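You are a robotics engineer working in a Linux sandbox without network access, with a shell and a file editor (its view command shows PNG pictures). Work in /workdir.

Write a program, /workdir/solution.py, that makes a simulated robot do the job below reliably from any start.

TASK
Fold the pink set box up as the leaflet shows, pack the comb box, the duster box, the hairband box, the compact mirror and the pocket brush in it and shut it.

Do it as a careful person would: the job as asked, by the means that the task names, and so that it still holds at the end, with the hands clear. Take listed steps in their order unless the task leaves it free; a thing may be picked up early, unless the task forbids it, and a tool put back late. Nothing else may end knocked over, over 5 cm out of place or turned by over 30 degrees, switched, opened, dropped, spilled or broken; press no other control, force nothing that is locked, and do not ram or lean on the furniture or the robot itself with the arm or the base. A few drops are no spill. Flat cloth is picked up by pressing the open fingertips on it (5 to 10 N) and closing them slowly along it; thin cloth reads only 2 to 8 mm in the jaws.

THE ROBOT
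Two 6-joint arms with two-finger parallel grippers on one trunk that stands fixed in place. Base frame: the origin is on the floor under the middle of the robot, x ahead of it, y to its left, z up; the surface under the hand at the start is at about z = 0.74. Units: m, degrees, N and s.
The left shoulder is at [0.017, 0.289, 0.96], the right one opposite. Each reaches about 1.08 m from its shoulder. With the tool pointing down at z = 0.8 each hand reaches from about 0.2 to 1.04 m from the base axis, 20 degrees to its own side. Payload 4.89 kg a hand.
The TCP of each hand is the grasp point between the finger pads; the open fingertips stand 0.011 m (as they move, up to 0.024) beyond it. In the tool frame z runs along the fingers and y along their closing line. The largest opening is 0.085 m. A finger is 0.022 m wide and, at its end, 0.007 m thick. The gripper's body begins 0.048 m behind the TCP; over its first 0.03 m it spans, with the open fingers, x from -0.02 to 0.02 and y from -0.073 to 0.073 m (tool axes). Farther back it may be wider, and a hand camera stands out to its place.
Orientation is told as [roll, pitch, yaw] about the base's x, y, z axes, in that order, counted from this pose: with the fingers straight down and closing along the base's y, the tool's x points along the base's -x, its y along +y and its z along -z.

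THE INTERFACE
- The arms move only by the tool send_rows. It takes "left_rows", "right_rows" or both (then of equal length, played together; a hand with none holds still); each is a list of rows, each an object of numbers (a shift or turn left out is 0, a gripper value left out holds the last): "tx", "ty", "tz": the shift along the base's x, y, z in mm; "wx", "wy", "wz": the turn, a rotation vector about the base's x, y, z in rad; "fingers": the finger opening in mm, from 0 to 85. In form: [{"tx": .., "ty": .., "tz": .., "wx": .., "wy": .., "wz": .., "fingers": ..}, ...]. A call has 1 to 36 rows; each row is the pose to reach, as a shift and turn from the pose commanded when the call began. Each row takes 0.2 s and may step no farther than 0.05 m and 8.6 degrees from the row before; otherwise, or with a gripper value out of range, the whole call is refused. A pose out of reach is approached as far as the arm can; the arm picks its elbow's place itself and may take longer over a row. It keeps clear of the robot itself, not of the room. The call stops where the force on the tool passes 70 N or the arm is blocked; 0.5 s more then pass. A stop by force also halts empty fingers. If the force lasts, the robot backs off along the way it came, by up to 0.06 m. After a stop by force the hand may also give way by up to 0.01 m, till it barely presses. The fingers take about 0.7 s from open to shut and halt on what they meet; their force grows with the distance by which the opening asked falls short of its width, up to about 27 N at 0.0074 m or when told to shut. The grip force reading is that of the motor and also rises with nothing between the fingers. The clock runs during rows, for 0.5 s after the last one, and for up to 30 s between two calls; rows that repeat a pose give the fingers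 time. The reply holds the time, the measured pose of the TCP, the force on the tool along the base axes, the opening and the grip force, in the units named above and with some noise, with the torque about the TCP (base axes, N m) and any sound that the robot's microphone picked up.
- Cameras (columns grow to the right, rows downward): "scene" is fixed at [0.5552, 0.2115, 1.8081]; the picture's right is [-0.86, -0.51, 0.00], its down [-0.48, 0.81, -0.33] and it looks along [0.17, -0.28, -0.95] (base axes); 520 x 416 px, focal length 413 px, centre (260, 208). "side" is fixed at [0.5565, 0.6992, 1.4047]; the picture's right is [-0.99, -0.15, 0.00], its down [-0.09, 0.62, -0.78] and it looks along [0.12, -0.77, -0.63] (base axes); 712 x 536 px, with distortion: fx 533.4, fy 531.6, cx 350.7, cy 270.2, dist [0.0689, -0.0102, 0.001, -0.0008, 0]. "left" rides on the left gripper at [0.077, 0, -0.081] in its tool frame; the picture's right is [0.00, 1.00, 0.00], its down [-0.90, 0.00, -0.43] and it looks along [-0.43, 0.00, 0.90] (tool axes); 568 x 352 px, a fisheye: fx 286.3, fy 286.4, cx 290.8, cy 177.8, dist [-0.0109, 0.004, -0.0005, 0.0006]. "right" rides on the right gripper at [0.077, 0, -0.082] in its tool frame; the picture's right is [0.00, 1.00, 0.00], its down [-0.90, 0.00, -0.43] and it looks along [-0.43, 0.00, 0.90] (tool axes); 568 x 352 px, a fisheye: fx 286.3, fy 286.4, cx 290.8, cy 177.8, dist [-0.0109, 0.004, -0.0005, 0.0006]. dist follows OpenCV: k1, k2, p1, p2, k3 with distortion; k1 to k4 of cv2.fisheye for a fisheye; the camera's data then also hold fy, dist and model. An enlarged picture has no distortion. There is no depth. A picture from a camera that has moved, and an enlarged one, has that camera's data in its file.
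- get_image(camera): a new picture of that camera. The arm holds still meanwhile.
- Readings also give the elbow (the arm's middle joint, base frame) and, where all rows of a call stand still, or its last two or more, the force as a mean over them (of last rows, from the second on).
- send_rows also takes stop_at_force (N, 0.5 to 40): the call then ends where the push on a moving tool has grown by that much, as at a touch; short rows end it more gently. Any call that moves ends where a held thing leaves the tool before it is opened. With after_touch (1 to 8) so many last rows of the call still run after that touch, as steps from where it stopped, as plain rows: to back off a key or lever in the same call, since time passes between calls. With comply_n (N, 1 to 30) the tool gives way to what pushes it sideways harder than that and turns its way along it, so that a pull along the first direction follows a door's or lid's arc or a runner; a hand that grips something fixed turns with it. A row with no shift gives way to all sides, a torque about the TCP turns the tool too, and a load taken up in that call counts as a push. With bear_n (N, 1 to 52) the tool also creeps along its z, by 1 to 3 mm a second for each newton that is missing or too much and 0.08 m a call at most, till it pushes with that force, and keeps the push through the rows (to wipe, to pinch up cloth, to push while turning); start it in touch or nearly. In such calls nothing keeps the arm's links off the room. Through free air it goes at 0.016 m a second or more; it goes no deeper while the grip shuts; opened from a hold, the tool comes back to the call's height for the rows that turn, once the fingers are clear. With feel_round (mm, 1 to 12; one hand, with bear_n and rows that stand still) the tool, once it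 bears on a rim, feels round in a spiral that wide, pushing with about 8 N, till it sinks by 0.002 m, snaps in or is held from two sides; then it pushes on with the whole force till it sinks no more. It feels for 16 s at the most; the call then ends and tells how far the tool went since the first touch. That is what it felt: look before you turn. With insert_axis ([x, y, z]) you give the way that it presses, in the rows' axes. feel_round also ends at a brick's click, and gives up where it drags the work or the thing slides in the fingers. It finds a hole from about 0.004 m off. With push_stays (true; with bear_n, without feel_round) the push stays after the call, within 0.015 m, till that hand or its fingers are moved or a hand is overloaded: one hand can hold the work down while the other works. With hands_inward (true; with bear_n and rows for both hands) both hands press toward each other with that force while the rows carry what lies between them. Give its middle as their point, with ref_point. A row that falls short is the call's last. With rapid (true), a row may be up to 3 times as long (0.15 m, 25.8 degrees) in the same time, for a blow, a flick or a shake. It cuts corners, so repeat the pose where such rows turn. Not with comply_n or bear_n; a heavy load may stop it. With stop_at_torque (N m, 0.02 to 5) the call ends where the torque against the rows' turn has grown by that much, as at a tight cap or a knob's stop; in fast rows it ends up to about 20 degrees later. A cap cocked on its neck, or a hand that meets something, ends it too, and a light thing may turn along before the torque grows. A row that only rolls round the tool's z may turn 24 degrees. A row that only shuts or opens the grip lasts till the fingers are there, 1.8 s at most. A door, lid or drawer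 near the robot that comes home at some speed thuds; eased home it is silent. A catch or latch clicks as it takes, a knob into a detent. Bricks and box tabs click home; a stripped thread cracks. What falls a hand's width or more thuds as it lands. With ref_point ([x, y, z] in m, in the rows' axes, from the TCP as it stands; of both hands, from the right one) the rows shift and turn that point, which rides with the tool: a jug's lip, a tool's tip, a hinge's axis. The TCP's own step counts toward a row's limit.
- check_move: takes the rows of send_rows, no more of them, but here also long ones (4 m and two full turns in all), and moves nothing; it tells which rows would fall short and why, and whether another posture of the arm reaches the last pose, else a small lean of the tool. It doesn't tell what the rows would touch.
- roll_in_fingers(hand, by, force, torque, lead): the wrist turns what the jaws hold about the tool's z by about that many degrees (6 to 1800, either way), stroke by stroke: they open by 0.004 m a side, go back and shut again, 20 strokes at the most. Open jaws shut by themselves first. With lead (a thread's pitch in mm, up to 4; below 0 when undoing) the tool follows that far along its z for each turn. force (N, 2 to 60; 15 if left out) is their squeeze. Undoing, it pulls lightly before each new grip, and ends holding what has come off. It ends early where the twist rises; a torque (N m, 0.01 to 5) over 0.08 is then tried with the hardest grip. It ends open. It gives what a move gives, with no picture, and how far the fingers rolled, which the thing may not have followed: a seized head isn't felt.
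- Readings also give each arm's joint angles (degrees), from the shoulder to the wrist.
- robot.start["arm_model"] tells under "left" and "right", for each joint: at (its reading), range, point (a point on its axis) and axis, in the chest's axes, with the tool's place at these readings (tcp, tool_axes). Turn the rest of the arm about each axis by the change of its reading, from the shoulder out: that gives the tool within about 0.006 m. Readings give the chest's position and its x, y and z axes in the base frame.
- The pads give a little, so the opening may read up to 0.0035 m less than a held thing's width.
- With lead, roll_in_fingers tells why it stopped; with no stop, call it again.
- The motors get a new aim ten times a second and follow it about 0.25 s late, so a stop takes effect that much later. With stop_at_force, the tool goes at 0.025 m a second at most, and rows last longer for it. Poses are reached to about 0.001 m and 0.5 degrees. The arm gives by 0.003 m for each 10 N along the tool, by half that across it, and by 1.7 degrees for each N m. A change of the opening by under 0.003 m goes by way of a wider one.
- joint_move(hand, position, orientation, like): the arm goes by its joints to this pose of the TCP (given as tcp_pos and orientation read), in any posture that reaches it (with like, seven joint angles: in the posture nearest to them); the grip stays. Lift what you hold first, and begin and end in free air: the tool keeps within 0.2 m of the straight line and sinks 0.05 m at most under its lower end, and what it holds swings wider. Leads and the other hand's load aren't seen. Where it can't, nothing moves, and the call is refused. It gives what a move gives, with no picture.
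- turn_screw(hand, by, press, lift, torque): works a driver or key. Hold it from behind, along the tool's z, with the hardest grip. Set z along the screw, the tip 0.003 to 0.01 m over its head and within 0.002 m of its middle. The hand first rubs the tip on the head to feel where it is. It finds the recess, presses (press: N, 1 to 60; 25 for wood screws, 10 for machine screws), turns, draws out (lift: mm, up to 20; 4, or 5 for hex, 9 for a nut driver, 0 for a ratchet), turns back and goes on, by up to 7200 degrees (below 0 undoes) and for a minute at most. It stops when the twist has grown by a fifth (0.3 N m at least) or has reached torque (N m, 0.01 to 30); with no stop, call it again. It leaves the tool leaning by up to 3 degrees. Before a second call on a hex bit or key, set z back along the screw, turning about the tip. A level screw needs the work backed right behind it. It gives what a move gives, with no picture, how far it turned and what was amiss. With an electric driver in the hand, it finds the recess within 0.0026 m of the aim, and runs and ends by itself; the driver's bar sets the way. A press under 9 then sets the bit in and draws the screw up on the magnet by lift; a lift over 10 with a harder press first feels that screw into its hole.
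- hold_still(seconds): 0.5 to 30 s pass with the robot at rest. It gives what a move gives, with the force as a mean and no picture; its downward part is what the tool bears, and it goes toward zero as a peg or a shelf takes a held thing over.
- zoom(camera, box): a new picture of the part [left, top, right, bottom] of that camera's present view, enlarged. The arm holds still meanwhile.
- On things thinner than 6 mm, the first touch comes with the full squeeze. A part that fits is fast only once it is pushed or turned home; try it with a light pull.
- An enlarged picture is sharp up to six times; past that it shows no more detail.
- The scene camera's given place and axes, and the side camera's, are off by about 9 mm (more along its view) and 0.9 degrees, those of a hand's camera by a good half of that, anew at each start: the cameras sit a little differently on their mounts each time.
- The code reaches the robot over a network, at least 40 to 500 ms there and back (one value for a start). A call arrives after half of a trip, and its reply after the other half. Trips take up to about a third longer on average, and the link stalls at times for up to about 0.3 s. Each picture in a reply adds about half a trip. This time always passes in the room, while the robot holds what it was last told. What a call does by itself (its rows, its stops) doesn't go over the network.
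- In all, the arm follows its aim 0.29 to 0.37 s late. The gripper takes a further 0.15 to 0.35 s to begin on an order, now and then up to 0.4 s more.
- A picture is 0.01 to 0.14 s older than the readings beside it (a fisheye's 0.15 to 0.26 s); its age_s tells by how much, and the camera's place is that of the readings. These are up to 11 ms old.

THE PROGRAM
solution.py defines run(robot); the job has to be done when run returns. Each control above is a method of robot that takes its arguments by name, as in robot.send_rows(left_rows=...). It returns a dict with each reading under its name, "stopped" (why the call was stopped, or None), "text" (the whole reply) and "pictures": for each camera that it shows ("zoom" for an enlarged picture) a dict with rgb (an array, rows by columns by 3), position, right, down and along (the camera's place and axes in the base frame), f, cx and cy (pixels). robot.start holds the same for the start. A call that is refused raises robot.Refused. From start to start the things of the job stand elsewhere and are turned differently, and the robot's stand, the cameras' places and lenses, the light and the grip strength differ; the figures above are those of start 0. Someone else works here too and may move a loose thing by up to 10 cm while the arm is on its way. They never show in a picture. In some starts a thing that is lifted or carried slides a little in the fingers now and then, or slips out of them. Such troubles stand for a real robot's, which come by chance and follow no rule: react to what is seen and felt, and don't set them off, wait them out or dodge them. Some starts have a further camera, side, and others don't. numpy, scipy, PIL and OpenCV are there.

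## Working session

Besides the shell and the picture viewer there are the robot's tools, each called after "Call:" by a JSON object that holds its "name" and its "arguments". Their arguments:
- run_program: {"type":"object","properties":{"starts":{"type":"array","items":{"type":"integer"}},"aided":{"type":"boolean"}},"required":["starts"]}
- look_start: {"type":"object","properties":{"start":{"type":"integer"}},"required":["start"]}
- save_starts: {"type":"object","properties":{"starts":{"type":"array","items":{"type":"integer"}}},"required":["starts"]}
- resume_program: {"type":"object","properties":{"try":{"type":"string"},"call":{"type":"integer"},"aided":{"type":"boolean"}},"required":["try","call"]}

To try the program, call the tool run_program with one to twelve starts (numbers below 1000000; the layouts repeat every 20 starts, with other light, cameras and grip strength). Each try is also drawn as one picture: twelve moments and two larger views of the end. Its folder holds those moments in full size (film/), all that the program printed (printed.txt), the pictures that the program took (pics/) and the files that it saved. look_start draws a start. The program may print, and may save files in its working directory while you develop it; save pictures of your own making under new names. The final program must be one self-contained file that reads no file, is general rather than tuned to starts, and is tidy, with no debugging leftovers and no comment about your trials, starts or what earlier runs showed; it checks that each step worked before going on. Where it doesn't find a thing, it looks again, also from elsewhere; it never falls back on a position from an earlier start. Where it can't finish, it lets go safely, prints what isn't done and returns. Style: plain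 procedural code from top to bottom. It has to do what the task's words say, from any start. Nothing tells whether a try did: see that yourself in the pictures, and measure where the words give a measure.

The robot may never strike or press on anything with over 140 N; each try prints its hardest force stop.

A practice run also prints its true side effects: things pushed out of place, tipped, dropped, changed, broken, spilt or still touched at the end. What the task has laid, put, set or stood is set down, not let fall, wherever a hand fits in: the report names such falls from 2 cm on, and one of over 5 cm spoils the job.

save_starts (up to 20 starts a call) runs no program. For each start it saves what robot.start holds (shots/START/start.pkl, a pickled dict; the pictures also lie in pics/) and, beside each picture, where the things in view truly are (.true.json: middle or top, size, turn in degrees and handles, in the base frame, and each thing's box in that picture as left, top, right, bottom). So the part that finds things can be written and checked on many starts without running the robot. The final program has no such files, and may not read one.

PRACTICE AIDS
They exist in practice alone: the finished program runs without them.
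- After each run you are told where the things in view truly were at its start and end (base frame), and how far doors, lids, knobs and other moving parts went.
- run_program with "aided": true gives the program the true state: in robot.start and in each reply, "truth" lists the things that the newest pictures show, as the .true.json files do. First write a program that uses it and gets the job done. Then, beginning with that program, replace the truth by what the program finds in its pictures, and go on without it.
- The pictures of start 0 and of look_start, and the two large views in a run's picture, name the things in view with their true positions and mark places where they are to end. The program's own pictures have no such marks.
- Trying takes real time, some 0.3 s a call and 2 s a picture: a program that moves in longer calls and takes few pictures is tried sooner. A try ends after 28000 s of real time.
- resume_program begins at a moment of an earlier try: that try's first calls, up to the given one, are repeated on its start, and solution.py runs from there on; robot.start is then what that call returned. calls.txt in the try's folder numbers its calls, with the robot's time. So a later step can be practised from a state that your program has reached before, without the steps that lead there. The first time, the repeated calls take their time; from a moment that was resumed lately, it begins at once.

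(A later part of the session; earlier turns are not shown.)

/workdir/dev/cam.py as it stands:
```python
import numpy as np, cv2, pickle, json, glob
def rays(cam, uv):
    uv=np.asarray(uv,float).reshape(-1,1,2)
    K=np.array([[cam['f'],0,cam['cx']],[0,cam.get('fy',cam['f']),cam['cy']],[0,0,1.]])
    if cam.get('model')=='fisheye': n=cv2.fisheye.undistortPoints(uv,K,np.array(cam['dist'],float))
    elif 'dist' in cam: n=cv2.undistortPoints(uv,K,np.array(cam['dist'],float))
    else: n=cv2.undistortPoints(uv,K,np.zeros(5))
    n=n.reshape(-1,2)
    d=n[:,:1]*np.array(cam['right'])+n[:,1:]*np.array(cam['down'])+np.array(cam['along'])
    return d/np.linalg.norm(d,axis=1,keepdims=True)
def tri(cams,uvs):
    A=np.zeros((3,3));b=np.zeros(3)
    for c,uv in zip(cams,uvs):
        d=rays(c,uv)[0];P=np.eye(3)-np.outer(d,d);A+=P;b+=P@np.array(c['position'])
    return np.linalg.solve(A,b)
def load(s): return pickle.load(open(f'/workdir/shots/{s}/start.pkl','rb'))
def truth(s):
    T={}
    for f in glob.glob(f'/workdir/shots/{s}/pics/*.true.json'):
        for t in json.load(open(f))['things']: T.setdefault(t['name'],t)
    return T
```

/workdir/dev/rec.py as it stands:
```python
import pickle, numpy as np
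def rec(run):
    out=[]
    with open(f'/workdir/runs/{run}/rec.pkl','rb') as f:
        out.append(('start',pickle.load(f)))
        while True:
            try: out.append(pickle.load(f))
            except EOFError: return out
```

```bash
cd /workdir; cat src/c_motion.py src/d_survey.py src/y_start.py src/x_survey.py
```

```text
# ---------------------------------------------------------------- moving the hands

def tip_length(opening):
    """How far the fingertips stand beyond the TCP."""
    return 24 - 13 * (opening / 85) ** 2.2


def measured(hand):
    reply = STATE['reply']
    turn = Rotation.from_euler('xyz', reply[hand + '_orientation'], degrees=True).as_matrix()
    return 1000 * np.array(reply[hand + '_tcp_pos']), turn @ TOOL_DOWN


def width(hand):
    return 1000 * STATE['reply'][hand + '_width']


def force(hand):
    return np.array(STATE['reply'].get(hand + '_mean force', STATE['reply'][hand + '_ft_force']))


def base_pose(point, along=-UP, camera=NEAR, opening=0, tips=None):
    """Pose (TCP, axes, opening) with the fingertips at point, as they stand at the opening tips."""
    z = unit(along)
    x = unit(np.asarray(camera) - z * (z @ camera))
    return point - z * tip_length(opening if tips is None else tips), np.column_stack([x, np.cross(z, x), z]), opening


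def pose(point, along=-UP, camera=NEAR, opening=0, tips=None, place=None):
    """The same, given in the box frame."""
    axes = frame('box', place)[1]
    return base_pose(to_base(point, 'box', place), axes @ along, axes @ camera, opening, tips)


def tip_height(target):
    return (target[0] + target[1][:, 2] * tip_length(target[2]))[2] - STATE['table']


def raised(target, height):
    return (target[0] + UP * max(0, height - tip_height(target)),) + target[1:]


def opened(hand, opening):
    return STATE[hand][:2] + (opening,)


def between(start, end, share):
    turn = Rotation.from_matrix(end[1] @ start[1].T).as_rotvec()
    return start[0] + (end[0] - start[0]) * share, Rotation.from_rotvec(turn * share).as_matrix() @ start[1], end[2]


def in_steps(start, way, step):
    poses = []
    for end in way:
        turn = np.degrees(Rotation.from_matrix(end[1] @ start[1].T).magnitude())
        count = max(1, int(np.ceil(max(np.linalg.norm(end[0] - start[0]) / step, turn / 8.4))))
        poses += [between(start, end, (i + 1) / count) for i in range(count)]
        start = end
    return poses


def as_row(start, end):
    turn = Rotation.from_matrix(end[1] @ start[1].T).as_rotvec()
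    return dict(zip(('tx', 'ty', 'tz', 'wx', 'wy', 'wz', 'fingers'), map(float, (*(end[0] - start[0]), *turn, end[2]))))


def move(ways, step=45, **options):
    """Take each hand through its list of poses, step mm a row. Gives the text of the replies."""
    paths = {hand: in_steps(STATE[hand], way, step) for hand, way in ways.items()}
    text = ''
    while any(paths.values()):
        count = min(36, max(map(len, paths.values())))
        rows = {hand: (path + (path[-1:] or [STATE[hand]]) * count)[:count] for hand, path in paths.items()}
        reply = STATE['reply'] = STATE['robot'].send_rows(
            **{hand + '_rows': [as_row(STATE[hand], end) for end in part] for hand, part in rows.items()}, **options)
        text += reply['text']
        STATE.update({hand: part[-1] for hand, part in rows.items()})
        if not reply['stopped'] and 'out of reach' not in reply['text']:
            paths = {hand: path[count:] for hand, path in paths.items()}
            continue
        wanted = {hand: STATE[hand] for hand in HANDS}
        STATE.update({hand: measured(hand) + (STATE[hand][2],) for hand in HANDS})
        if 'held thing' in reply['text']:
            if STATE['carrying'] or text.count('held thing') > 3:
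                raise Failed('it slipped out of the fingers')
            row = int(re.search(r'in row (\d+)', reply['text']).group(1)) - 1
            paths = {hand: in_steps(STATE[hand], paths.get(hand, [])[row:] or [wanted[hand]], 48) for hand in HANDS}
        elif reply['stopped'] and 'stop_at_force' in options:
            break
        else:
            raise Failed(reply['stopped'] or 'a pose was out of reach')
    return text


def feel_down(hand, target, limit=4):
    """Go slowly to the target. Gives whether something was touched on the way."""
    move({hand: [target]}, step=4, stop_at_force=limit)
    return bool(STATE['reply']['stopped'])


def wait(seconds):
    STATE['reply'] = STATE['robot'].hold_still(seconds=seconds)


def take(camera):
    return dict(STATE['robot'].get_image(camera=camera)['pictures'][camera], camera=camera)


def take_scene():
    """The scene camera's whole view at double size, put together from four enlarged quarters."""
    rows, columns = STATE['robot'].start['pictures']['scene']['rgb'].shape[:2]
    tiles = [[STATE['robot'].zoom(camera='scene', box=[left, top, left + columns // 2, top + rows // 2])
              ['pictures']['zoom'] for left in (0, columns // 2)] for top in (0, rows // 2)]
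    return dict(tiles[0][0], camera='scene', rgb=np.vstack([np.hstack([tile['rgb'] for tile in row]) for row in tiles]))


def clearance(layer, points):
    """Distance of base-frame points from the table's edge or from the leaflet."""
    if layer not in STATE:
        return np.full(np.shape(points)[:-1], 1000.0)
    cells = (np.asarray(points)[..., :2] - MAP_MIDDLE + MAP_HALF) / MAP_CELL
    return map_coordinates(STATE[layer], [cells[..., 1].ravel(), cells[..., 0].ravel()], order=1,
                           mode='nearest').reshape(cells.shape[:-1])


def wrist_turn(hand, point, camera):
    """The wrist cannot turn the camera through the side that faces away from the shoulder."""
    return wrap(heading(camera) - heading(ARM_BASE[hand] - point[:2]))


def travel(hand, target, height=80):
    """Up, across and down to the target: round the leaflet, and the way that the wrist can turn."""
    start, end = raised(STATE[hand], height), raised(target, height)
    point, axes, opening = between(start, end, 0.5)
    turns = [wrist_turn(hand, stop[0], stop[1][:, 0]) for stop in (start, end)]
    if abs(wrap(wrist_turn(hand, point, axes[:, 0]) - np.mean(turns))) > 120:
        axes = np.diag([-1.0, -1.0, 1.0]) @ axes
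    needed = min(120, *clearance('leaflet', [start[0], end[0]])) - 3
    for _ in range(8):
        if clearance('leaflet', np.linspace([start[0], end[0]], point, 12)).min() >= needed:
            break
        point = point - [30, 0, 0]
    return [start, (point, axes, opening), end, target]


def park(*hands):
    """Take the hands up and aside, out of each other's way and out of the scene camera's."""
    ways = {}
    for hand in hands:
        STATE['holds'].pop(hand, None)
        aside = np.array([370, 640 * np.sign(ARM_BASE[hand][1]), STATE['table'] + 260])
        if np.linalg.norm(STATE[hand][0] - aside) > 40:
            ways[hand] = travel(hand, base_pose(aside), 120)
    if ways:
        move(ways)


# ---------------------------------------------------------------- finding things

def locate(thing, picture):
    """Find the thing in the picture, near where it was last seen or farther off. Gives the support."""
    before = EST[thing]
    if thing == 'box':
        free = {name: (4,) for name in PANELS if 45 < EST[name][0] < 135 and name in LOOSE_PANELS}
        support = fit(thing, [picture], {thing: (8, 8, 2), **free})
    else:
        fit(thing, [picture], {thing: (8, 8, 10)}, (10, 7, 5, 3, 3))
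        support = overlap(picture, thing)
    if support < (0.5 if thing == 'box' else 0.8):
        EST[thing] = before
        support = search(thing, picture, before, 520 if thing == 'box' else 180)
    return support


def look_for(thing, scene):
    """Find a thing anywhere: in the scene picture, else with the hands' cameras. Gives that picture."""
    if search(thing, scene, (700, 0), 720) > 0.5:
        return scene
    for x, y in ((560, 280), (560, -280), (720, 470), (720, -470), (500, 60)):
        hand = 'left' if y > 0 else 'right'
        view = base_pose(np.array([x, y, STATE['table'] + 300]), opening=85)
        move({hand: travel(hand, view, 300) + [view] * 2})
        picture = take(hand)
        park(hand)
        if search(thing, picture, (700, 0), 720) > 0.5:
            return picture
    raise Failed(f'the {thing} is nowhere to be seen')


def find_items(scene):
    for name in ITEMS:
        if name not in STATE['packed']:
            look_for(name, scene)
            STATE['found'].add(name)


def map_table(scene):
    """Make the maps of the distance to the table's edge and to the leaflet."""
    pixels = project(scene, plan_grid(MAP_MIDDLE, MAP_HALF, MAP_CELL, 0))
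    green = binary_opening(sample(colour_mask(scene, 'table'), pixels) > 0.5, iterations=2)
    labels = label(green)[0]
    table = filled_hull(green & (np.bincount(labels.ravel())[labels] * MAP_CELL ** 2 > 20000))
    STATE['edge'] = MAP_CELL * (distance_transform_edt(table) - distance_transform_edt(~table))
    pale = binary_closing(sample(colour_mask(scene, 'leaflet'), pixels) > 0.5, iterations=2)
    pale &= (STATE['edge'] > 15) & (sample(silhouette(scene, 'box'), pixels) < 0.1)
    labels = label(binary_opening(binary_fill_holes(pale), iterations=2))[0]
    if labels.any():
        sheet = labels == np.bincount(labels.ravel())[1:].argmax() + 1
        sheet = filled_hull(sheet | np.roll(sheet, 150 // MAP_CELL, axis=1))
        STATE['leaflet'] = MAP_CELL * distance_transform_edt(~sheet)


def note_white(picture):
    """The card's pink tells how warm this camera shows plain white."""
    _, magenta, warm = tints(picture)
    card = (cv2.erode(silhouette(picture, 'box'), np.ones((9, 9))) > 0) & (magenta > 0.07)
    if card.any():
        STATE['neutral'][picture['camera']] = np.median(warm[card]) - 0.23


def measure_table():
    heights = []
    for hand, y, camera in ((STATE['front'], -60, FRONT), (STATE['back'], 70, BACK)):
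        move({hand: travel(hand, pose((0, y, 25), camera=camera))})
        if feel_down(hand, pose((0, y, -25), camera=camera)):
            heights.append(measured(hand)[0][2] - tip_length(0) - 1.7)
        move({hand: travel(hand, pose((0, 3 * y, 170), camera=camera))})
    if not heights:
        raise Failed('the fingers do not meet the card')
    STATE['table'] = min(heights)


def calibrate():
    """See the flat blank from several sides: that gives its place and the cameras' mounting errors."""
    front, back = STATE['front'], STATE['back']
    pictures = []
    for x, y_front, y_back, across, lengthwise in ((-20, -110, 290, -1, -1), (-50, -60, 230, -1, 0), (0, -90, 240, 0, 1)):
        views = {front: pose((x, y_front, 170), camera=(across, -lengthwise, 0), opening=85),
                 back: pose((x, y_back, 170), camera=(across, lengthwise, 0), opening=85)}
        move({hand: travel(hand, view) + [view] * 2 for hand, view in views.items()})
        pictures += [take(front), take(back)]
    mount = (4, 4, 6, 0.4, 0.4, 0.4)
    support = fit('box', pictures, {'box': (25, 25, 2), 'left': mount, 'right': mount}, (30, 24, 18, 12, 8, 5, 3, 3))
    if support < 0.6:
        EST.update({hand: np.zeros(6) for hand in HANDS})
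        raise Failed('the views of the blank do not agree')
    for picture in pictures[-2:]:
        note_white(picture)


def survey():
    park(*HANDS)
    note_white(look_for('box', take('scene')))
    STATE['mirror'] = np.sign(sind(EST['box'][2]))
    STATE['back'], STATE['front'] = HANDS if STATE['mirror'] > 0 else HANDS[::-1]
    measure_table()
    calibrate()
    park(*HANDS)
    scene = take_scene()
    fit('box', [scene], {'scene': (9, 9, 15, 1, 1, 1)}, (36, 28, 20, 12, 8, 5, 3, 3))
    map_table(scene)
    find_items(scene)


def start(robot):
    STATE.clear()
    STATE.update(robot=robot, reply=robot.start, table=740.0, mirror=1, carrying=None, holds={}, found=set(), packed=[],
                 neutral={camera: 0.07 for camera in HANDS + ('scene',)})
    STATE.update({hand: measured(hand) + (min(85, width(hand)),) for hand in HANDS})
    EST.update({camera: np.zeros(6) for camera in STATE['neutral']})
    EST.update({thing: np.zeros(3) for thing in ('box', *ITEMS)})
    set_folds({name: 0 for name in PANELS})


def run(robot):
    start(robot)
    survey()
    for name in ITEMS:
        hand = 'left' if EST[name][1] > 0 else 'right'
        p = to_base((0, 0, 0), name)
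        if np.linalg.norm(p[:2] - ARM_BASE[hand]) > 880: continue
        c = frame(name)[1][:, 0]
        if abs(wrist_turn(hand, p, c)) > 90: c = -c
        o = min(85, ITEMS[name][0][1] + 30)
        for z in (100, ITEMS[name][0][2] + 14):
            v = base_pose(to_base((0, 0, z), name), camera=c, opening=o)
            move({hand: (travel(hand, v) if z == 100 else [v]) + [v] * 2})
            locate(name, take(hand))
        if name == 'hairband box': park(hand)
```

```bash
cd /workdir; cat dev/e25.py dev/f.py; cat dev/mk2.sh dev/wrap2.py
```

```text
def run(robot):
    init(robot); truth_frame(robot.start['truth']); v = variant() % 4; nd = 1
    T0 = [dict(t) for t in robot.start['truth']]
    F, B = S['F'], S['B']
    pack('comb box', T0, np.array([0, 70]))
    go({F: [pose((120, -60, 75), c=cN)], B: [pose((0, 70, 75), d=dB, c=cB)]})
    press(B, 0, 70, dB, cB)
    sd = (153, 6)
    overfold(F, (106, -60, 0), (1, 0, 0), 52.3, cN, *sd)
    retruth(snap('sideA'))
    overfold(F, (-106, -60, 0), (-1, 0, 0), 52.3, cN, *sd)
    retruth(snap('sideB'))
    k = dict(z0=7, dz=0)
    ear(F, -1, -1, cN, 161, 2, **k)
    if nd: nudge(F, -1, -60)
    ear(F, 1, -1, cN, 161, 2, **k)
    if nd: nudge(F, 1, -60)
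    retruth(snap('ears'))
    front_up(F, v); latch(F)
    d3 = (0, 0.2, -1)
    go({B: [up(B), pose((-100, 150, 100), c=cN)], F: [pose((0, -45, 30), d=d3, c=cF)]})
    press(F, 0, -45, d3, cF, high=20)
    ear(B, -1, 1, cN, 163, 2, **k); ear(B, 1, 1, cN, 163, 2, **k); retruth(snap('backears'))
    go({B: [rise(B), pose((150, 260, 90), c=cN)], F: [rise(F, 90)]})
    press(F, 0, 150, dF, cF, high=90)
    overfold(B, (102.5, 260, 0), (1, 0, 0), 45.5, cN, 160, 3); retruth(snap('wingA'))
    overfold(B, (-102.5, 260, 0), (-1, 0, 0), 45.5, cN, 160, 3); retruth(snap('wingB'))
    E = lambda th, r, dz=0: npose((0, 298.6, 0), (0, 1, 0), th, r, dz, 0, cB)
    way = catch(B, (0, 298.6, 0), (0, 1, 0), 45.4, cB) + [E(46, 39.4, -1), E(58, 39.4, -1), E(72, 37.4), E(86, 35.4), E(100, 35.4), E(100, 35.4)]
    g({B: way}, tag='flap'); wait(5); go({B: [E(80, 40), E(55, 44), E(45, 50), E(45, 55, 45)]})
    park = {F: pose((-50, -250, 120), c=cN, w=60), B: pose((-50, 300, 120), c=cN, w=60)}
    go({F: [rise(F, 100), park[F]], B: [rise(B, 100)]})
    retruth(snap('flap', 'scene', (0, 100, 20), 250))
    for name in SLOT:
        h = pack(name, T0)
        if name in ('hairband box', 'pocket brush'): go({h: [park[h]]})
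    retruth(snap('packed', 'scene', (0, 20, 50), 200))
    def J(al, be, ph, w, back=0):
        a = al + be + ph; u = np.array([0, cosd(a), sind(a)])
        return pose(lidpt(al, be, 161.9) + u * (18 + back), d=-u, c=cN, w=w, ref=(0, 0, 24))
    ridge = lambda z: pose((0, -85, z), d=(0, sind(30), -cosd(30)), c=cF)
    g({F: [ridge(100), ridge(100), ridge(60), ridge(53), ridge(49), ridge(49), ridge(49)], B: [J(0, 0, 80, 60, 60), J(0, 0, 80, 60, 60), J(0, 0, 80, 60, 20), J(0, 0, 80, 60)]}, tag='ridge'); g({B: [J(0, 0, 80, 0)] * 2}, tag='pinch')
    A = lambda a, w=0, back=0: J(a, min(a, 14), max(40, 80 - 0.55 * (a + min(a, 14))), w, back)
    g({B: [A(a) for a in (2, 6, 12, 20, 30, 40, 50, 58, 60, 60)]}, tag='raise'); wait(4)
    go({B: [A(a) for a in (50, 40, 30)] + [J(22, 6, 58, 0)]}); go({B: [J(22, 6, 58, 70)] * 2})
    go({B: [J(22, 6, 58, 70, 50), eB((0, 370, 180), 30), eB((0, 345, 40), 50), eB((0, 310, 28), 50)]}); retruth(snap('lidrest', 'side', (0, 120, 50), 200))
    go({B: [LP(8, 3, 135, 50)]})
    g({B: [LP(min(89, t - 6), t - min(89, t - 6), 130, np.clip(108 - t, 30, 50)) for t in (18, 24, 30, 36, 44, 52, 60, 69, 77, 85, 93, 101, 109)]}, step=20, tag='up'); snap('up', 'scene', (0, 0, 40), 170)
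    e = [125, 45, 75, 110][v]
    stop = lambda y, z: npose((0, y, z), (0, -1, 0), 0, 0, 0, 40, cF)
    g({B: [LP(89, 20, e, 30)]}, step=20, tag='slide')
    go({F: [ridge(60), eF((0, -140, 80), 25), eF((0, -140, 125), 25)]})
    g({B: [LP(89, t - 89, e, 25) for t in (117, 125, 133, 141, 147, 152, 155, 155)]}, step=20, tag='down'); snap('close', 'scene', (0, 0, 40), 170)
    g({F: [eF(FPt(90, 66, 45, 33), 25)] + [eF(FPt(90, 66, 64, 33), 25)] * 2}, tag='touch')
    if v == 0: g({B: [up(B, 20), eB((0, 115, 130), 25), eB((0, 110, 40), 25), eB((0, 86, 40), 25), eB((0, 86, 40), 25)]}, step=25, tag='behind')
    for part in (((66, 76, 33), (66, 90, 33), (66, 104, 33), (67, 113, 33)), ((72, 112, 31), (76, 110, 26)), ((79, 106, 20), (80, 100, 18))):
        ways = {F: [eF(FPt(90, *k), 25) for k in part]}
        if v: ways[B] = [LP(90, k[0], e, 25) for k in part]
        g(ways, step=20, tag=f'tuck {part[-1]}')
    snap('tucked', 'scene', (0, 0, 40), 170)
    if v == 0:
        g({F: [eF((0, -100, 70), 25), eF((0, -100, 110), 25), eF((0, -55, 110), 10), eF((0, -55, 90), 10)]}, tag='over')
        g({F: [eF((0, -55, z), 10) for z in (80, 70, 60, 56, 55, 55, 55)]}, tag='home')
    else:
        g({F: [eF((0, -110, 70), 30), stop(-110, 35), stop(-87, 35)]}, tag='stop')
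        g({B: [LP(90, be, e, 25) for be in (84, 88)] + [LP(90, 88, 130, 25), LP(90, 90.5, 130, 25), LP(90, 90.5, 130, 25)]}, step=15, tag='home')
    snap('home', 'scene', (0, 0, 40), 170); wait(8)
    g({B: [up(B, 10), up(B, 150)], F: [up(F, 10), up(F, 150)] if v == 0 else [stop(-130, 45), stop(-180, 150)]}, step=25)
    snap('end', 'side', (0, 0, 40), 170); wait(10); snap('end', 'scene', (0, 0, 40), 170)
UP = np.array([0, 0, 1.0])
dB, cB = (0, -0.2, -1), (0, 1, 0); dF, cF = (0, 0.2, -1), (0, -1, 0); cN = (-1, 0, 0)
def npose(hinge, n, th, r, dz=0, lean=0, c=None, w=0):
    """lean > 0: top away from the box"""
    n = np.array(n, float)
    d = -UP * cosd(lean) - n * sind(lean); back = n * cosd(lean) - UP * sind(lean)
    return pose(np.array(hinge, float) + n * r * cosd(th) + UP * (r * sind(th) + dz) + back * 11, d=d, c=c, w=w)
def g(*a, **k):
    r = go(*a, **k); show_truth(r); return r
def rise(h, z=75): return up(h, max(0, z - toW(S[h][0])[2] + 24))
def catch(h, hinge, n, L, c, pre=4):
    E = lambda th, r, dz=0: npose(hinge, n, th, r, dz, 0, c)
    go({h: [rise(h), E(0, L + 6, 75), E(0, L + 6, 40), E(0, L + 6, 8)] + [E(0, L + 6, 1)] * 2 + [E(0, L + 5, -2)]})
    go({h: fill(h, [E(0, L - pre, -2.5)], 2) + [E(0, L - pre, -2.5)] * 2})
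    return [E(t * 53 / L, L - pre - 0.4 * (i + 1), -1) for i, t in enumerate([8, 16, 24, 32])]
def overfold(h, hinge, n, L, c, top, hold):
    E = lambda th, r, dz=0: npose(hinge, n, th, r, dz, 0, c)
    way = catch(h, hinge, n, L, c)
    way += [E(46, L - 6, -1), E(58, L - 6, -1), E(72, L - 8)] + [E(t, L - 10) for t in (86, 100, 115, top - 14, top - 4, top)]
    g({h: way + [way[-1]] * 2}, tag='over'); wait(hold)
    go({h: [E(110, L - 4), E(80, L), E(60, L + 10), E(60, L + 10, 25)]})
def ear(h, sx, sy, c, top, hold, lean=15, z0=7, dz=0):
    def E(a, r=38, z=z0, off=0):
        d = np.array([-sx * sind(a), sy * cosd(a), 0]); n = np.array([sx * cosd(a), sy * sind(a), 0])
        return pose(np.array([sx * 106, sy * 82.3, z]) + r * d + n * (11 * abs(n[0]) + 11.5 * abs(n[1]) + 1 + off), d=-UP * cosd(lean) - n * sind(lean), c=c)
    way = [rise(h), E(0, 40, 75, 15), E(0, 40, 30, 15), E(0, 40, z0, 15)] + [E(a, z=z0 + dz * min(a, 100) / 100) for a in np.linspace(0, top, 11)]
    g({h: way + [way[-1]] * 2}, tag='ear'); wait(hold)
    go({h: [E(120, z=z0 + dz), E(90, z=z0 + dz), E(60, 45, z0 + dz), E(60, 45, 75)]})
def nudge(h, sx, y):
    Q = lambda x, z: pose((sx * (x + 11), y, z), c=cN)
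    g({h: [rise(h), Q(125, 75), Q(125, 35), Q(112, 35), Q(106, 35), Q(104.5, 35), Q(104.5, 35), Q(104.5, 35)]}, tag='nudge')
    go({h: [Q(125, 35), Q(125, 75)]})
def front_up(F, v):
    hinge, n = (0, -139, 0), (0, -1, 0)
    E = lambda th, r, dz=0: npose(hinge, n, th, r, dz, 0, cF)
    A = lambda psi, rho: npose((0, -84.6, 0), n, psi, rho, 0, 0, cF)
    al = [86, 86, 86, 86][v]; rho = 81
    way = catch(F, hinge, n, 53, cF) + [E(44, 47.5, -1), E(56, 47.5, -1), E(68, 47.5, -1), E(68, 47.5, -1 - (88 - rho))]
    g({F: way + [A(p, rho) for p in np.linspace(35, al + 26, 8)]}, tag='arc')
    H = (0, -84.6 - 56.7 * cosd(al), 56.7 * sind(al)); e = rho - 41
    T = lambda t: npose(H, n, t, e, 0, 0, cF)
    g({F: [T(t) for t in (155, 168, 178)]}, tag='top')
    Q = lambda y, z, lean=0: npose((0, y, z), (0, 1, 0), 0, 0, 0, lean, cF)
    for way in ([Q(-69, 51), Q(-68, 45)], [Q(-67, 39), Q(-66, 34)], [Q(-67, 27, 3), Q(-71, 22, 6)], [Q(-75, 20, 10)] * 2, [Q(-78, 20, 10)] * 2):
        r = g({F: way}, tag='down')
    return Q
def lidpt(al, be, e): return np.array([0, 84.6 + 52.1 * cosd(al) + e * cosd(al + be), 52.1 * sind(al) + e * sind(al + be)])
def LP(al, be, e, lean, off=0.85):
    T = al + be
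    return npose(lidpt(al, be, e) + off * np.array([0, sind(T), -cosd(T)]), (0, 1, 0), 0, 0, 0, lean, cB)
def lid_up(B, v):
    hinge, n = (0, 136.7, 0), (0, 1, 0)
    way = catch(B, hinge, n, 162.8, cB, pre=3)
    E = lambda th, r, lean, s=0: npose(np.array(hinge) + s * np.array([0, -sind(lean), -cosd(lean)]), n, th, r, -1, lean, cB)
    g({B: way + [E(12, 158, 8), E(14, 158.5, 16), E(16, 159, 24, 2), E(18, 160, 32, 5), E(20, 161, 40, 10), E(22, 162, 45, 16), E(25, 162, 45, 25)]}, tag='lid')
    P = lambda psi, rho, lean: npose((0, 84.6, 0), n, psi, rho, 0, lean, cB)
    g({B: [P(p, 187, 45) for p in (22, 28, 34, 40)]}, tag='lid arc'); snap('lid', 'scene', (0, 120, 50), 200)
    g({B: [P(p, 186, 45 - (p - 40) * 0.4) for p in (48, 56, 64, 72, 80, 88, 96, 103)]}, tag='lid arc'); snap('lid', 'scene', (0, 120, 50), 200)
def close(F, B, v):
    go({F: [up(F, 20), pose((0, -50, 70), d=(0, 0.3, -1), c=cF), pose((0, -110, 70), d=dF, c=cF), pose((0, -110, 20), d=dF, c=cF), pose((0, -98, 20), d=(0, 0.05, -1), c=cF)]})
    al = [84, 85, 87, 88][v]; e = 137
    for T in (125, 145, 158, 165, 170, 175, 179, 181):
        a = al if T < 170 else al + (90 - al) * min(1, (T - 165) / 12)
        r = g({B: [LP(a, T - a, e, 8)]}, step=12, tag=f'close {T}')
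        if T in (158, 170, 181): snap('close', 'side', (0, 0, 40), 170)
        if r['stopped'] or abs(force(B)).max() > 25: break
    wait(6)
    go({B: [up(B, 10), up(B, 150)], F: [pose((0, -130, 20), c=cF), pose((0, -180, 150), c=cF)]}, step=25)
    snap('end', 'side', (0, 0, 40), 170); wait(5); snap('end', 'scene', (0, 0, 40), 170)
def FPt(al, be, ph, r):
    a = al + be + ph
    return lidpt(al, be, 161.9) + r * np.array([0, cosd(a), sind(a)]) + 0.85 * np.array([0, sind(a), -cosd(a)])
def eB(p, lean): return npose(p, (0, 1, 0), 0, 0, 0, lean, cB)
def eF(p, lean): return npose(p, (0, -1, 0), 0, 0, 0, lean, cF)
SLOT = {'comb box': ((-38, -2), 'X', 30, 3), 'duster box': ((-40, -46), 'X', 28, 11), 'hairband box': ((50, -38), 'Y', 40, 6),
        'compact mirror': ((48, 36), 'Y', 55, 3), 'pocket brush': ((-36, 44), 'X', 40, 3)}
def pack(name, T, to=None):
    t = [t for t in T if t['name'] == name][0]
    (sx, sy), ax, w, zt = SLOT[name]
    h = 'left' if t['centre'][1] > 0 else 'right'
    p = toW(np.array(t['centre']) * 1000); a = np.radians(t['yaw']); c = np.array([np.cos(a), np.sin(a), 0])
    if name == 'compact mirror': c = np.array([-1.0, 0, 0])
    if c @ (np.array(t['centre']) - [0.06, 0.42 if h == 'left' else -0.42, 0]) > 0: c = -c
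    c = S['M'].T @ c; ref = (0, 0, tipz(w))
    G = lambda z, o: pose((p[0], p[1], z), c=c, w=o, ref=ref)
    o = min(85, w + 26)
    go({h: [rise(h, 90), G(90, o), G(90, o), G(90, o)]}); snap('item', h)
    go({h: [G(30, o), G(zt, o)]}); g({h: [G(zt, w - 12)] * 2}, tag='grip ' + name)
    w2 = S['last'][h + '_width'] * 1000; S['holding'] = True
    c2 = cN if ax == 'X' else (cB if h == S['B'] else cF); z0 = 2.2; hi = 68 + zt
    if to is not None: sx, sy = p[:2] + to; c2 = c; z0 = 0.5; hi = 20
    P = lambda z, o: pose((sx, sy, z), c=c2, w=o, ref=ref)
    g({h: [G(hi, w - 12), P(hi, w - 12), P(hi, w - 12), P(min(hi, 30), w - 12), P(zt + 8, w - 12), P(zt + z0, w - 12), P(zt + z0, w - 12)]}, tag='set')
    S['holding'] = False
    go({h: [P(zt + z0, w2 + 7)] * 2}); g({h: [P(60, w2 + 7), P(90, w2 + 7)]}, tag='left it')
    if to is not None: t['centre'] = list(W((sx, sy, 8)) / 1000)
    return h
def latch(F, x0=-20, w=70):
    def Rp(y, z, roll, yaw, lean, w):
        Rm = Rot.from_euler('yxz', [-roll, -lean, -yaw], degrees=True).as_matrix()
        d, c, u = Rm @ [0, 0, -1], Rm @ [0, -1, 0], Rm @ [1, 0, 0]
        return pose(np.array([x0 - 15, y, z]) - 11 * c + w / 2 * u, d=d, c=c, w=w)
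    Q = lambda y, z, lean=0, w=0: npose((0, y, z), (0, 1, 0), 0, 0, 0, lean, cF)
    p, R, _ = S[F]
    g({F: [(p, R, w)] * 2}, tag='open')
    g({F: [Rp(-78, 26, a, 0, 10, w) for a in (0, 8, 16, 24, 30, 35)] + [Rp(-78.5, 25, 35, 7, 5, w), Rp(-79, 25, 35, 14, 0, w), Rp(-81, 24, 35, 14, 0, w)] + [Rp(-82.5, 23, 35, 14, 0, w)] * 2}, tag='roll')
    for y, z in ((-82.5, 6), (-82.5, 2), (-82.5, -2), (-82.5, -6), (-82.5, -10), (-84, -14)):
        r = g({F: [Rp(y, z, 35, 14, 0, w)] * 3}, tag=f'latch {z}')
        if 'click' in r['text']: break
    else: raise RuntimeError('no click')
    g({F: [Rp(-80, 25, 35, 14, 0, w), Rp(-65, 30, 35, 10, 0, w), pose((0, -40, 45), d=dF, c=cF, w=w), pose((0, -40, 45), d=dF, c=cF)]}, tag='off')
#!/bin/bash
# mk2.sh main [try call]
cd /workdir
if [ -n "$2" ]; then R="('$2', $3)"; else R=None; fi
(cat src/[a-w]_*.py src/y_start.py src/$1.py; echo "RESUME = $R"; cat dev/wrap2.py) > solution.py; python3 -m py_compile solution.py; python3 -m pyflakes solution.py 2>/dev/null

# ---- dev wrapper: records replies, logs against the truth; replays the first calls of an earlier try when resuming
import pickle as _pk, time as _time, traceback as _tb
_LOG = open('log.txt', 'w'); _T = {}; _N = [0]; _t0 = _time.time(); _fresh = [set()]
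def _log(*a): _LOG.write(' '.join(map(str, a)) + '\n'); _LOG.flush()
_print = print
def print(*a): _log('PRINT', *a); _print(*a)
def _true_box(T):
    P = {'right side': (106.1, 0), 'left side': (-106.1, 0), 'front wall': (0, -84.6), 'back wall': (0, 84.6)}
    P2 = {'lid': (0, 136.7), 'lid flap': (0, 298.6), 'left lid wing': (-102.5, 218.1), 'right lid wing': (102.5, 218.1), 'wall top': (0, -136.8), 'inner wall': (0, -141.3)}
    T = {n[13:]: t for n, t in T.items() if n.startswith('pink set box')}
    if '' not in T: return None
    A = [(0, 0)]; B = [T['']['centre'][:2]]
    for n, t in T.items():
        if n in P: A.append(P[n]); B.append(t['pivot'][:2])
        elif n in P2 and t['pivot'][2] < 0.7425: A.append(P2[n]); B.append(t['pivot'][:2])
    A = np.array(A, float); B = np.array(B) * 1000; a0 = np.radians(T['']['yaw']); a = A - A.mean(0); b = B - B.mean(0); w = 3600.
    yaw = np.arctan2((a[:, 0] * b[:, 1] - a[:, 1] * b[:, 0]).sum() + w * np.sin(a0), (a * b).sum() + w * np.cos(a0))
    R = np.array([[np.cos(yaw), -np.sin(yaw)], [np.sin(yaw), np.cos(yaw)]]); c = B.mean(0) - R @ A.mean(0)
    return np.array([c[0], c[1], wrap(np.degrees(yaw) + 90)])
def _short(n):
    n = n[13:]; m = STATE.get('mirror', 1)
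    n = n.replace('right', 'far' if m > 0 else 'near').replace('left', 'near' if m > 0 else 'far'); w = n.split()
    return {'inner wall': 'iw', 'wall top': 'wt', 'front wall': 'fw', 'back wall': 'bw', 'lid': 'lid', 'lid flap': 'flap'}.get(n) or (w[0][0].upper() + ('s' if 'side' in n else 'w' if 'wing' in n else w[1][0] + 'e'))
_ang = {}
def _truth(r):
    if 'truth' not in r or not r['truth']: return ''
    T = {t['name']: t for t in r['truth']}; _T.clear(); _T.update(T); ch = []
    for n, t in T.items():
        if 'now' in t:
            k = _short(n)
            if abs(t['now'] - _ang.get(k, 0)) > 1.4: _ang[k] = t['now']; ch.append(f"{k}={t['now']:.0f}")
    return ' '.join(ch)
def _err(thing):
    if thing == 'box':
        t = _true_box(_T)
        if t is None: return ''
        e = EST['box'] - t; w = frame()[1].T @ [e[0], e[1], 0]
        return f"err=({w[0]:.1f},{w[1]:.1f},{wrap(e[2]):.2f})"
    if thing not in _T: return ''
    t = _T[thing]; w = frame(thing)[1].T @ (np.append(EST[thing][:2], 0) - 1000 * np.append(t['centre'][:2], 0))
    return f"err=({w[0]:.1f},{w[1]:.1f},{wrap(2 * (EST[thing][2] - t['yaw'])) / 2 * (thing != 'compact mirror'):.1f})" + (f" TILT={t['tilt']}" if t['tilt'] > 3 else '')
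class _Rec:
    def __init__(s, robot):
        s.robot = robot; s.Refused = robot.Refused; s.past = []; s.i = 0; s.start = robot.start
        if RESUME:
            with open(f'/workdir/runs/{RESUME[0]}/rec.pkl', 'rb') as f:
                s.start = _pk.load(f)
                while len(s.past) < RESUME[1]: s.past.append(_pk.load(f))
        s.f = open('rec.pkl', 'wb'); _pk.dump(dict(s.start), s.f); _truth(s.start)
    def __getattr__(s, name):
        def call(**kw):
            if s.i < len(s.past):
                n, r = s.past[s.i]
                assert n == name, (s.i, n, name)
            else:
                try: r = dict(getattr(s.robot, name)(**kw))
                except s.Refused as e: r = str(e)
            s.i += 1; _N[0] = s.i
            if name in ('get_image', 'zoom') and not isinstance(r, str):
                r['_est'] = {k: v.copy() for k, v in EST.items()}
                r['_state'] = {k: STATE[k] for k in ('mirror', 'neutral', 'table', 'carrying')}
            _pk.dump((name, r), s.f); s.f.flush()
            if isinstance(r, str): _log(f'[{s.i}] REFUSED', r); raise s.Refused(r)
            who = [f.name for f in _tb.extract_stack()[:-1] if f.name not in ('move', 'take', 'wait', 'inner', '<listcomp>', 'feel_down')][-1]
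            if name in ('get_image', 'zoom'): _log(f"[{s.i}] {who} pic {kw['camera']}", _truth(r))
            else:
                extra = [l[:90] for l in r['text'].split('\n') if not l.startswith(('time_s', 'left_', 'right_', 'chest', 'truth', 'left joints', 'right joints'))]
                fs = ''
                for h in HANDS:
                    f = frame()[1].T @ np.array(r.get(h + '_mean force', r[h + '_ft_force'])); tag = 'F' if h == STATE.get('front') else 'B'
                    if abs(f).max() > 2.5: fs += f" {tag}({f[0]:.0f},{f[1]:.0f},{f[2]:.0f})"
                    if h + '_rows' in kw and r[h + '_width'] > 0.001 and r[h + '_gripper_force'] > 5: fs += f" w={r[h + '_width'] * 1000:.1f}"
                _log(f"[{s.i}] {who} t={r['time_s']}{fs}", *extra, _truth(r))
            return r
        return call
def _hook(name, after):
    if name not in globals(): return
    f = globals()[name]
    def inner(*a, **k):
        out = f(*a, **k); after(out, *a); return out
    globals()[name] = inner
def _folds(): return ' '.join(f"{n}={EST[n][0]:.0f}" for n in LOOSE_PANELS if EST[n][0])
_hook('locate', lambda out, thing, *a: _log(f"   > {thing} sup={float(out or 0):.2f} {EST[thing].round(0)} {_err(thing)}", _folds() if thing == 'box' else ''))
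_hook('search', lambda out, thing, *a: _log(f"   > search {thing} sup={out:.2f} {EST[thing].round(0)} {_err(thing)}"))
_hook('calibrate', lambda out, *a: _log(f"   > calibrated {_err('box')}", *(EST[c].round(1) for c in ('left', 'right', 'scene')), {k: round(float(v), 2) for k, v in STATE['neutral'].items()}))
_hook('measure_table', lambda out, *a: _log("   > table", STATE['table'], np.round(STATE.get('touched', 0), 1)))
_hook('mismatch', lambda out, *a: _log("   > mismatch", np.round(out)))
_hook('choose_place', lambda out, *a: _log("   > place", EST['box'].round(0), '->', np.round(out)))
_hook('lid_gap', lambda out, *a: _log("   > lid gap", np.round(out, 1)))
_inner_run = run
def run(robot):
    try: _inner_run(_Rec(robot))
    except Exception: _log(_tb.format_exc()); _print('CRASH')
    _log('END real', round(_time.time() - _t0))
```

```bash
cd /workdir; cat dev/lib.py; cat dev/off.py
```

```text
import numpy as np, time, cv2
from PIL import Image
from scipy.spatial.transform import Rotation as Rot
R0 = np.diag([-1.0, 1.0, -1.0])
S = {}
LOG = open('log.txt', 'w')
def print(*a):
    LOG.write(' '.join(map(str, a)) + '\n'); LOG.flush()
def unit(v):
    v = np.asarray(v, float); return v / np.linalg.norm(v)
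def read_pose(r, h):
    return np.array(r[h + '_tcp_pos']) * 1000, Rot.from_euler('xyz', r[h + '_orientation'], degrees=True).as_matrix() @ R0
def init(robot):
    S['robot'] = robot; S['last'] = robot.start; S['n'] = 0; S['t0']=time.time()
    for h in ('left', 'right'):
        S[h] = read_pose(robot.start, h) + (robot.start[h + '_width'] * 1000,)
        if S[h][2] < 1: S[h] = S[h][:2] + (0,)
        S[h] = S[h][:2] + (min(85, S[h][2]),)
def set_frame(c, Y):
    Y = unit([Y[0], Y[1], 0]); X = np.array([Y[1], -Y[0], 0])
    if X[0] < 0: X = -X
    S['O'] = np.array([c[0], c[1], 740.0]); S['M'] = np.column_stack([X, Y, [0, 0, 1]])
    S['B'], S['F'] = ('left', 'right') if Y[1] > 0 else ('right', 'left')
def truth_frame(truth):
    T = {t['name']: t for t in truth}
    b = T['pink set box']; a = np.radians(b['yaw'])
    set_frame(np.array(b['centre']) * 1000, [-np.sin(a), np.cos(a)])
def W(p): return S['O'] + S['M'] @ np.asarray(p, float)
def toW(p): return S['M'].T @ (np.asarray(p, float) - S['O'])
def tipz(w): return 24.0 - 13.0 * (w / 85.0) ** 2.2
def pose(p, d=(0, 0, -1), c=(-1, 0, 0), w=0, ref=None):
    """tool point ref (default the middle of the tips) at work point p; d along fingers; c camera side"""
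    z = unit(S['M'] @ np.asarray(d, float)); x = S['M'] @ np.asarray(c, float); x = unit(x - z * (x @ z))
    R = np.column_stack([x, np.cross(z, x), z])
    if ref is None: ref = (0, 0, tipz(w))
    return (W(p) - R @ np.asarray(ref, float), R, w)
def between(a, b, t):
    return (a[0] + (b[0] - a[0]) * t, Rot.from_rotvec(Rot.from_matrix(b[1] @ a[1].T).as_rotvec() * t).as_matrix() @ a[1], b[2])
def nsteps(a, b, step):
    ang = np.degrees(Rot.from_matrix(b[1] @ a[1].T).magnitude())
    return max(1, int(np.ceil(max(np.linalg.norm(b[0] - a[0]) / step, ang / 8.4))))
def fill(h, way, step):
    out = []; a = S[h]
    for b in way:
        n = nsteps(a, b, step)
        out += [between(a, b, (i + 1) / n) for i in range(n)]; a = b
    return out
def torows(h, seq):
    rows = []
    for p, R, w in seq:
        t = p - S[h][0]; v = Rot.from_matrix(R @ S[h][1].T).as_rotvec()
        rows.append(dict(tx=float(t[0]), ty=float(t[1]), tz=float(t[2]), wx=float(v[0]), wy=float(v[1]), wz=float(v[2]), fingers=float(w)))
    return rows
def go(ways, step=45, tag='', **kw):
    old = {h: S[h] for h in ('left', 'right')}
    r = go1(ways, step, tag, **kw)
    for k in range(2):
        if r['stopped'] and 'held thing' in r['text'] and not S.get('holding'):
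            import re
            n = int(re.search(r'stopped in row (\d+)', r['text']).group(1)) - 1 + S['i0']
            r = go1({h: S['seqs'][h][n:] if h in S['seqs'] else [old[h]] for h in old}, step, tag + ' again', **kw)
    return r
def go1(ways, step=45, tag='', **kw):
    seqs = {h: fill(h, w, step) for h, w in ways.items()}
    n = max(map(len, seqs.values()))
    for h in seqs: seqs[h] += [seqs[h][-1]] * (n - len(seqs[h]))
    for i in range(0, n, 36):
        first = {h: S[h] for h in seqs}; S['seqs'] = seqs; S['i0'] = i
        r = S['robot'].send_rows(**{h + '_rows': torows(h, s[i:i + 36]) for h, s in seqs.items()}, **kw)
        S['last'] = r; S['n'] += 1
        for h, s in seqs.items():
            S[h] = s[i:i + 36][-1]
        extra = [l for l in r['text'].split('\n') if not l.startswith(('time_s', 'left_', 'right_', 'chest', 'left joints', 'right joints', 'truth'))]
        msg = f"[{S['n']}] t={r['time_s']} rt={time.time() - S['t0']:.0f} {tag} "
        for h in seqs:
            p, R = read_pose(r, h)
            msg += f"{h[0]} err={np.round(S['M'].T @ (p - S[h][0]), 1)} {np.degrees(Rot.from_matrix(R @ S[h][1].T).magnitude()):.1f}deg w={r[h + '_width'] * 1000:.1f} "
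            if r['stopped']:
                if 'stop_at_force' in kw:
                    u = unit(S[h][0] - first[h][0]) if np.linalg.norm(S[h][0] - first[h][0]) > 0 else np.zeros(3)
                    S[h] = (first[h][0] + u * ((p - first[h][0]) @ u), S[h][1], S[h][2])
                else: S[h] = (p, R, S[h][2])
        if (r['stopped'] or 'out of reach' in r['text']) and 'stop_at_force' not in kw:
            for h in ('left', 'right'): S[h] = read_pose(r, h) + (S[h][2],)
        msg += ' '.join(f"F{h[0]}={np.round(S['M'].T @ np.array(r.get(h + '_mean force', r[h + '_ft_force'])), 1)}" for h in ('left', 'right'))
        print(msg, *[e[:150] for e in extra])
        if 'out of reach' in r['text']: print('!!!!!! FELL SHORT')
        if r['stopped']: break
    return r
def project(cam, P):
    d = np.asarray(P, float) / 1000 - cam['position']
    return np.array([cam['cx'] + cam['f'] * (d @ cam['right']) / (d @ cam['along']), cam['cy'] + cam['f'] * (d @ cam['down']) / (d @ cam['along'])])
CAMS = {}
def show_truth(r):
    if 'truth' not in r: return
    s = ''
    for t in r['truth']:
        if 'now' in t:
            if abs(t['now']) > 0.6: s += f"{t['name'][13:]}={t['now']:.1f} "
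        elif t['name'] == 'pink set box': s += f"box={np.round(toW(np.array(t['centre']) * 1000), 0)} yaw={t['yaw']} tilt={t['tilt']} "
    print('    truth:', s)
def snap(name, cam='side', at=(0, 0, 20), half=200):
    if cam in ('left', 'right') or half is None:
        r = S['robot'].get_image(camera=cam); pic = r['pictures'][cam]
    else:
        if cam not in CAMS:
            CAMS[cam] = S['robot'].start.get('pictures', {}).get(cam)
            if CAMS[cam] is None:
                CAMS[cam] = S['robot'].get_image(camera=cam)['pictures'][cam]; S['n'] += 1
        c = CAMS[cam]; u, v = project(c, W(at)); H, Wd = c['rgb'].shape[:2]
        k = half * c['f'] / np.linalg.norm(W(at) - c['position'] * 1000)
        kx, ky = min(k, Wd / 2), min(k * H / Wd, H / 2)
        u = np.clip(u, kx, Wd - kx); v = np.clip(v, ky, H - ky)
        r = S['robot'].zoom(camera=cam, box=[int(u - kx), int(v - ky), int(u + kx), int(v + ky)]); pic = r['pictures']['zoom']
    S['n'] += 1
    Image.fromarray(pic['rgb']).save(f"s{S['n']:03d}_{name}.png"); print(f"[{S['n']}] snap {name}"); show_truth(r)
    return r
sind = lambda a: np.sin(np.radians(a))
cosd = lambda a: np.cos(np.radians(a))
def angle(r, name):
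    for t in r['truth']:
        if t['name'] == 'pink set box ' + name: return t['now']

def variant():
    import os, re
    m = re.search(r'start(\d+)', os.getcwd()); print('cwd', os.getcwd())
    return int(m.group(1)) // 20 if m else None
def wait(t):
    S['robot'].hold_still(seconds=t); S['n'] += 1
def edge_pose(hinge, n, th, r, dz=0, lean=0, c=None, w=0):
    """the tip edge that faces the card lies at radius r, angle th about the hinge. lean>0: top toward the box"""
    n = np.array(n, float); up = np.array([0, 0, 1.0])
    d = -up * cosd(lean) + n * sind(lean)
    back = n * cosd(lean) + up * sind(lean)
    p = np.array(hinge, float) + n * r * cosd(th) + up * (r * sind(th) + dz) + back * (6.5 + w / 2)
    return pose(p, d=d, c=c, w=w)
def up(h, z=70):
    p, R, w = S[h]; return (p + [0, 0, z], R, w)
def retruth(r):
    T = {t['name']: t for t in r['truth']}
    if 'pink set box' in T: truth_frame(r['truth'])
def force(h):
    r = S['last']; return S['M'].T @ np.array(r.get(h + '_mean force', r[h + '_ft_force']))
def tip(h):
    p, R = read_pose(S['last'], h); return toW(p + R[:, 2] * tipz(S['last'][h + '_width'] * 1000))
PIV = {'right side': (106.1, 0), 'left side': (-106.1, 0), 'front wall': (0, -84.6), 'back wall': (0, 84.6)}
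PIV2 = {'lid': ((0, 136.7), 1), 'lid flap': ((0, 298.6), 2), 'left lid wing': ((-102.5, 218.1), 2), 'right lid wing': ((102.5, 218.1), 2), 'wall top': ((0, -136.8), 1), 'inner wall': ((0, -141.3), 1)}
def truth_frame(truth):
    T = {t['name'][13:]: t for t in truth if t['name'].startswith('pink set box')}
    if '' not in T: return
    A = [(0, 0)]; Bp = [T['']['centre'][:2]]
    for n, t in T.items():
        if n in PIV: A.append(PIV[n]); Bp.append(t['pivot'][:2])
        elif n in PIV2 and t['pivot'][2] < 0.7425: A.append(PIV2[n][0]); Bp.append(t['pivot'][:2])
    A = np.array(A, float); Bp = np.array(Bp) * 1000; a0 = np.radians(T['']['yaw'])
    a = A - A.mean(0); b = Bp - Bp.mean(0); wgt = 60.0 ** 2
    yaw = np.arctan2((a[:, 0] * b[:, 1] - a[:, 1] * b[:, 0]).sum() + wgt * np.sin(a0), (a * b).sum() + wgt * np.cos(a0))
    Rm = np.array([[np.cos(yaw), -np.sin(yaw)], [np.sin(yaw), np.cos(yaw)]])
    set_frame(Bp.mean(0) - Rm @ A.mean(0), Rm[:, 1])
def pad_pose(hinge, n, th, r, dz=0, lean=-2.5, c=None, w=85):
    """open jaws; the outer finger's pad edge lies at radius r, angle th about the hinge"""
    n = np.array(n, float); up = np.array([0, 0, 1.0])
    d = -up * cosd(lean) + n * sind(lean)
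    back = n * cosd(lean) + up * sind(lean)
    p = np.array(hinge, float) + n * r * cosd(th) + up * (r * sind(th) + dz) - back * (w / 2)
    return pose(p, d=d, c=c, w=w)
def press(h, x, y, d, c, z=-5, high=70):
    go({h: [pose((x, y, high), d=d, c=c), pose((x, y, 8), d=d, c=c), pose((x, y, 1), d=d, c=c)] + [pose((x, y, z), d=d, c=c)] * 3}, tag='hold')
import sys, time, glob; sys.path.insert(0,'/workdir/dev')
from cam import load, truth
from rec import rec
from PIL import Image
for f in sorted(glob.glob('/workdir/src/[a-w]_*.py'))+['/workdir/src/y_start.py']: exec(open(f).read())
_w=open('/workdir/dev/wrap2.py').read(); exec(_w[_w.index('def _true_box'):_w.index('class _Rec')]); _T={}
class R:
    def __init__(s,st): s.start=st
def scene(s):
    st=load(s); start(R(st)); T=truth(s); _T.clear(); _T.update(T); pic=dict(st['pictures']['scene'],camera='scene')
    tb=_true_box(T); STATE['mirror']=np.sign(sind(tb[2])); EST['box']=tb
    STATE['back'], STATE['front'] = HANDS if STATE['mirror'] > 0 else HANDS[::-1]
    fit('box',[pic],{'scene':(9,9,15,1,1,1)},(20,16,12,8,5,3,3)); note_white(pic)
    return pic,T
def at(Rr,i):
    """restore the state at picture call i"""
    start(R(Rr[0][1])); r=Rr[i][1]; EST.update({k:v.copy() for k,v in r['_est'].items()}); STATE.update(r['_state'])
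    STATE['back'], STATE['front'] = HANDS if STATE['mirror'] > 0 else HANDS[::-1]
    _T.clear(); _T.update({t['name']:t for t in r.get('truth',[])})
    c=list(r['pictures'])[0]; return dict(r['pictures'][c],camera=c)
def overlay(pic,things):
    im=pic['rgb'].copy()
    for t in things:
        cs=cv2.findContours(silhouette(pic,t),cv2.RETR_LIST,cv2.CHAIN_APPROX_NONE)[0]; cv2.drawContours(im,cs,-1,(0,255,255),1)
    return im
def montage(ims,cols,w=None,name='a'):
    w=w or ims[0].shape[1]; ims=[cv2.resize(i,(w,int(i.shape[0]*w/i.shape[1])),interpolation=cv2.INTER_AREA) for i in ims]; h=max(i.shape[0] for i in ims)
    out=np.zeros((h*((len(ims)+cols-1)//cols),w*cols,3),np.uint8)
    for k,i in enumerate(ims): out[k//cols*h:k//cols*h+i.shape[0],k%cols*w:(k%cols+1)*w]=i
    Image.fromarray(out).save(f'/workdir/dev/{name}.png')
def tagged(im,text):
    im=np.ascontiguousarray(im); cv2.putText(im,str(text),(5,18),0,0.55,(255,255,0),2); return im
```

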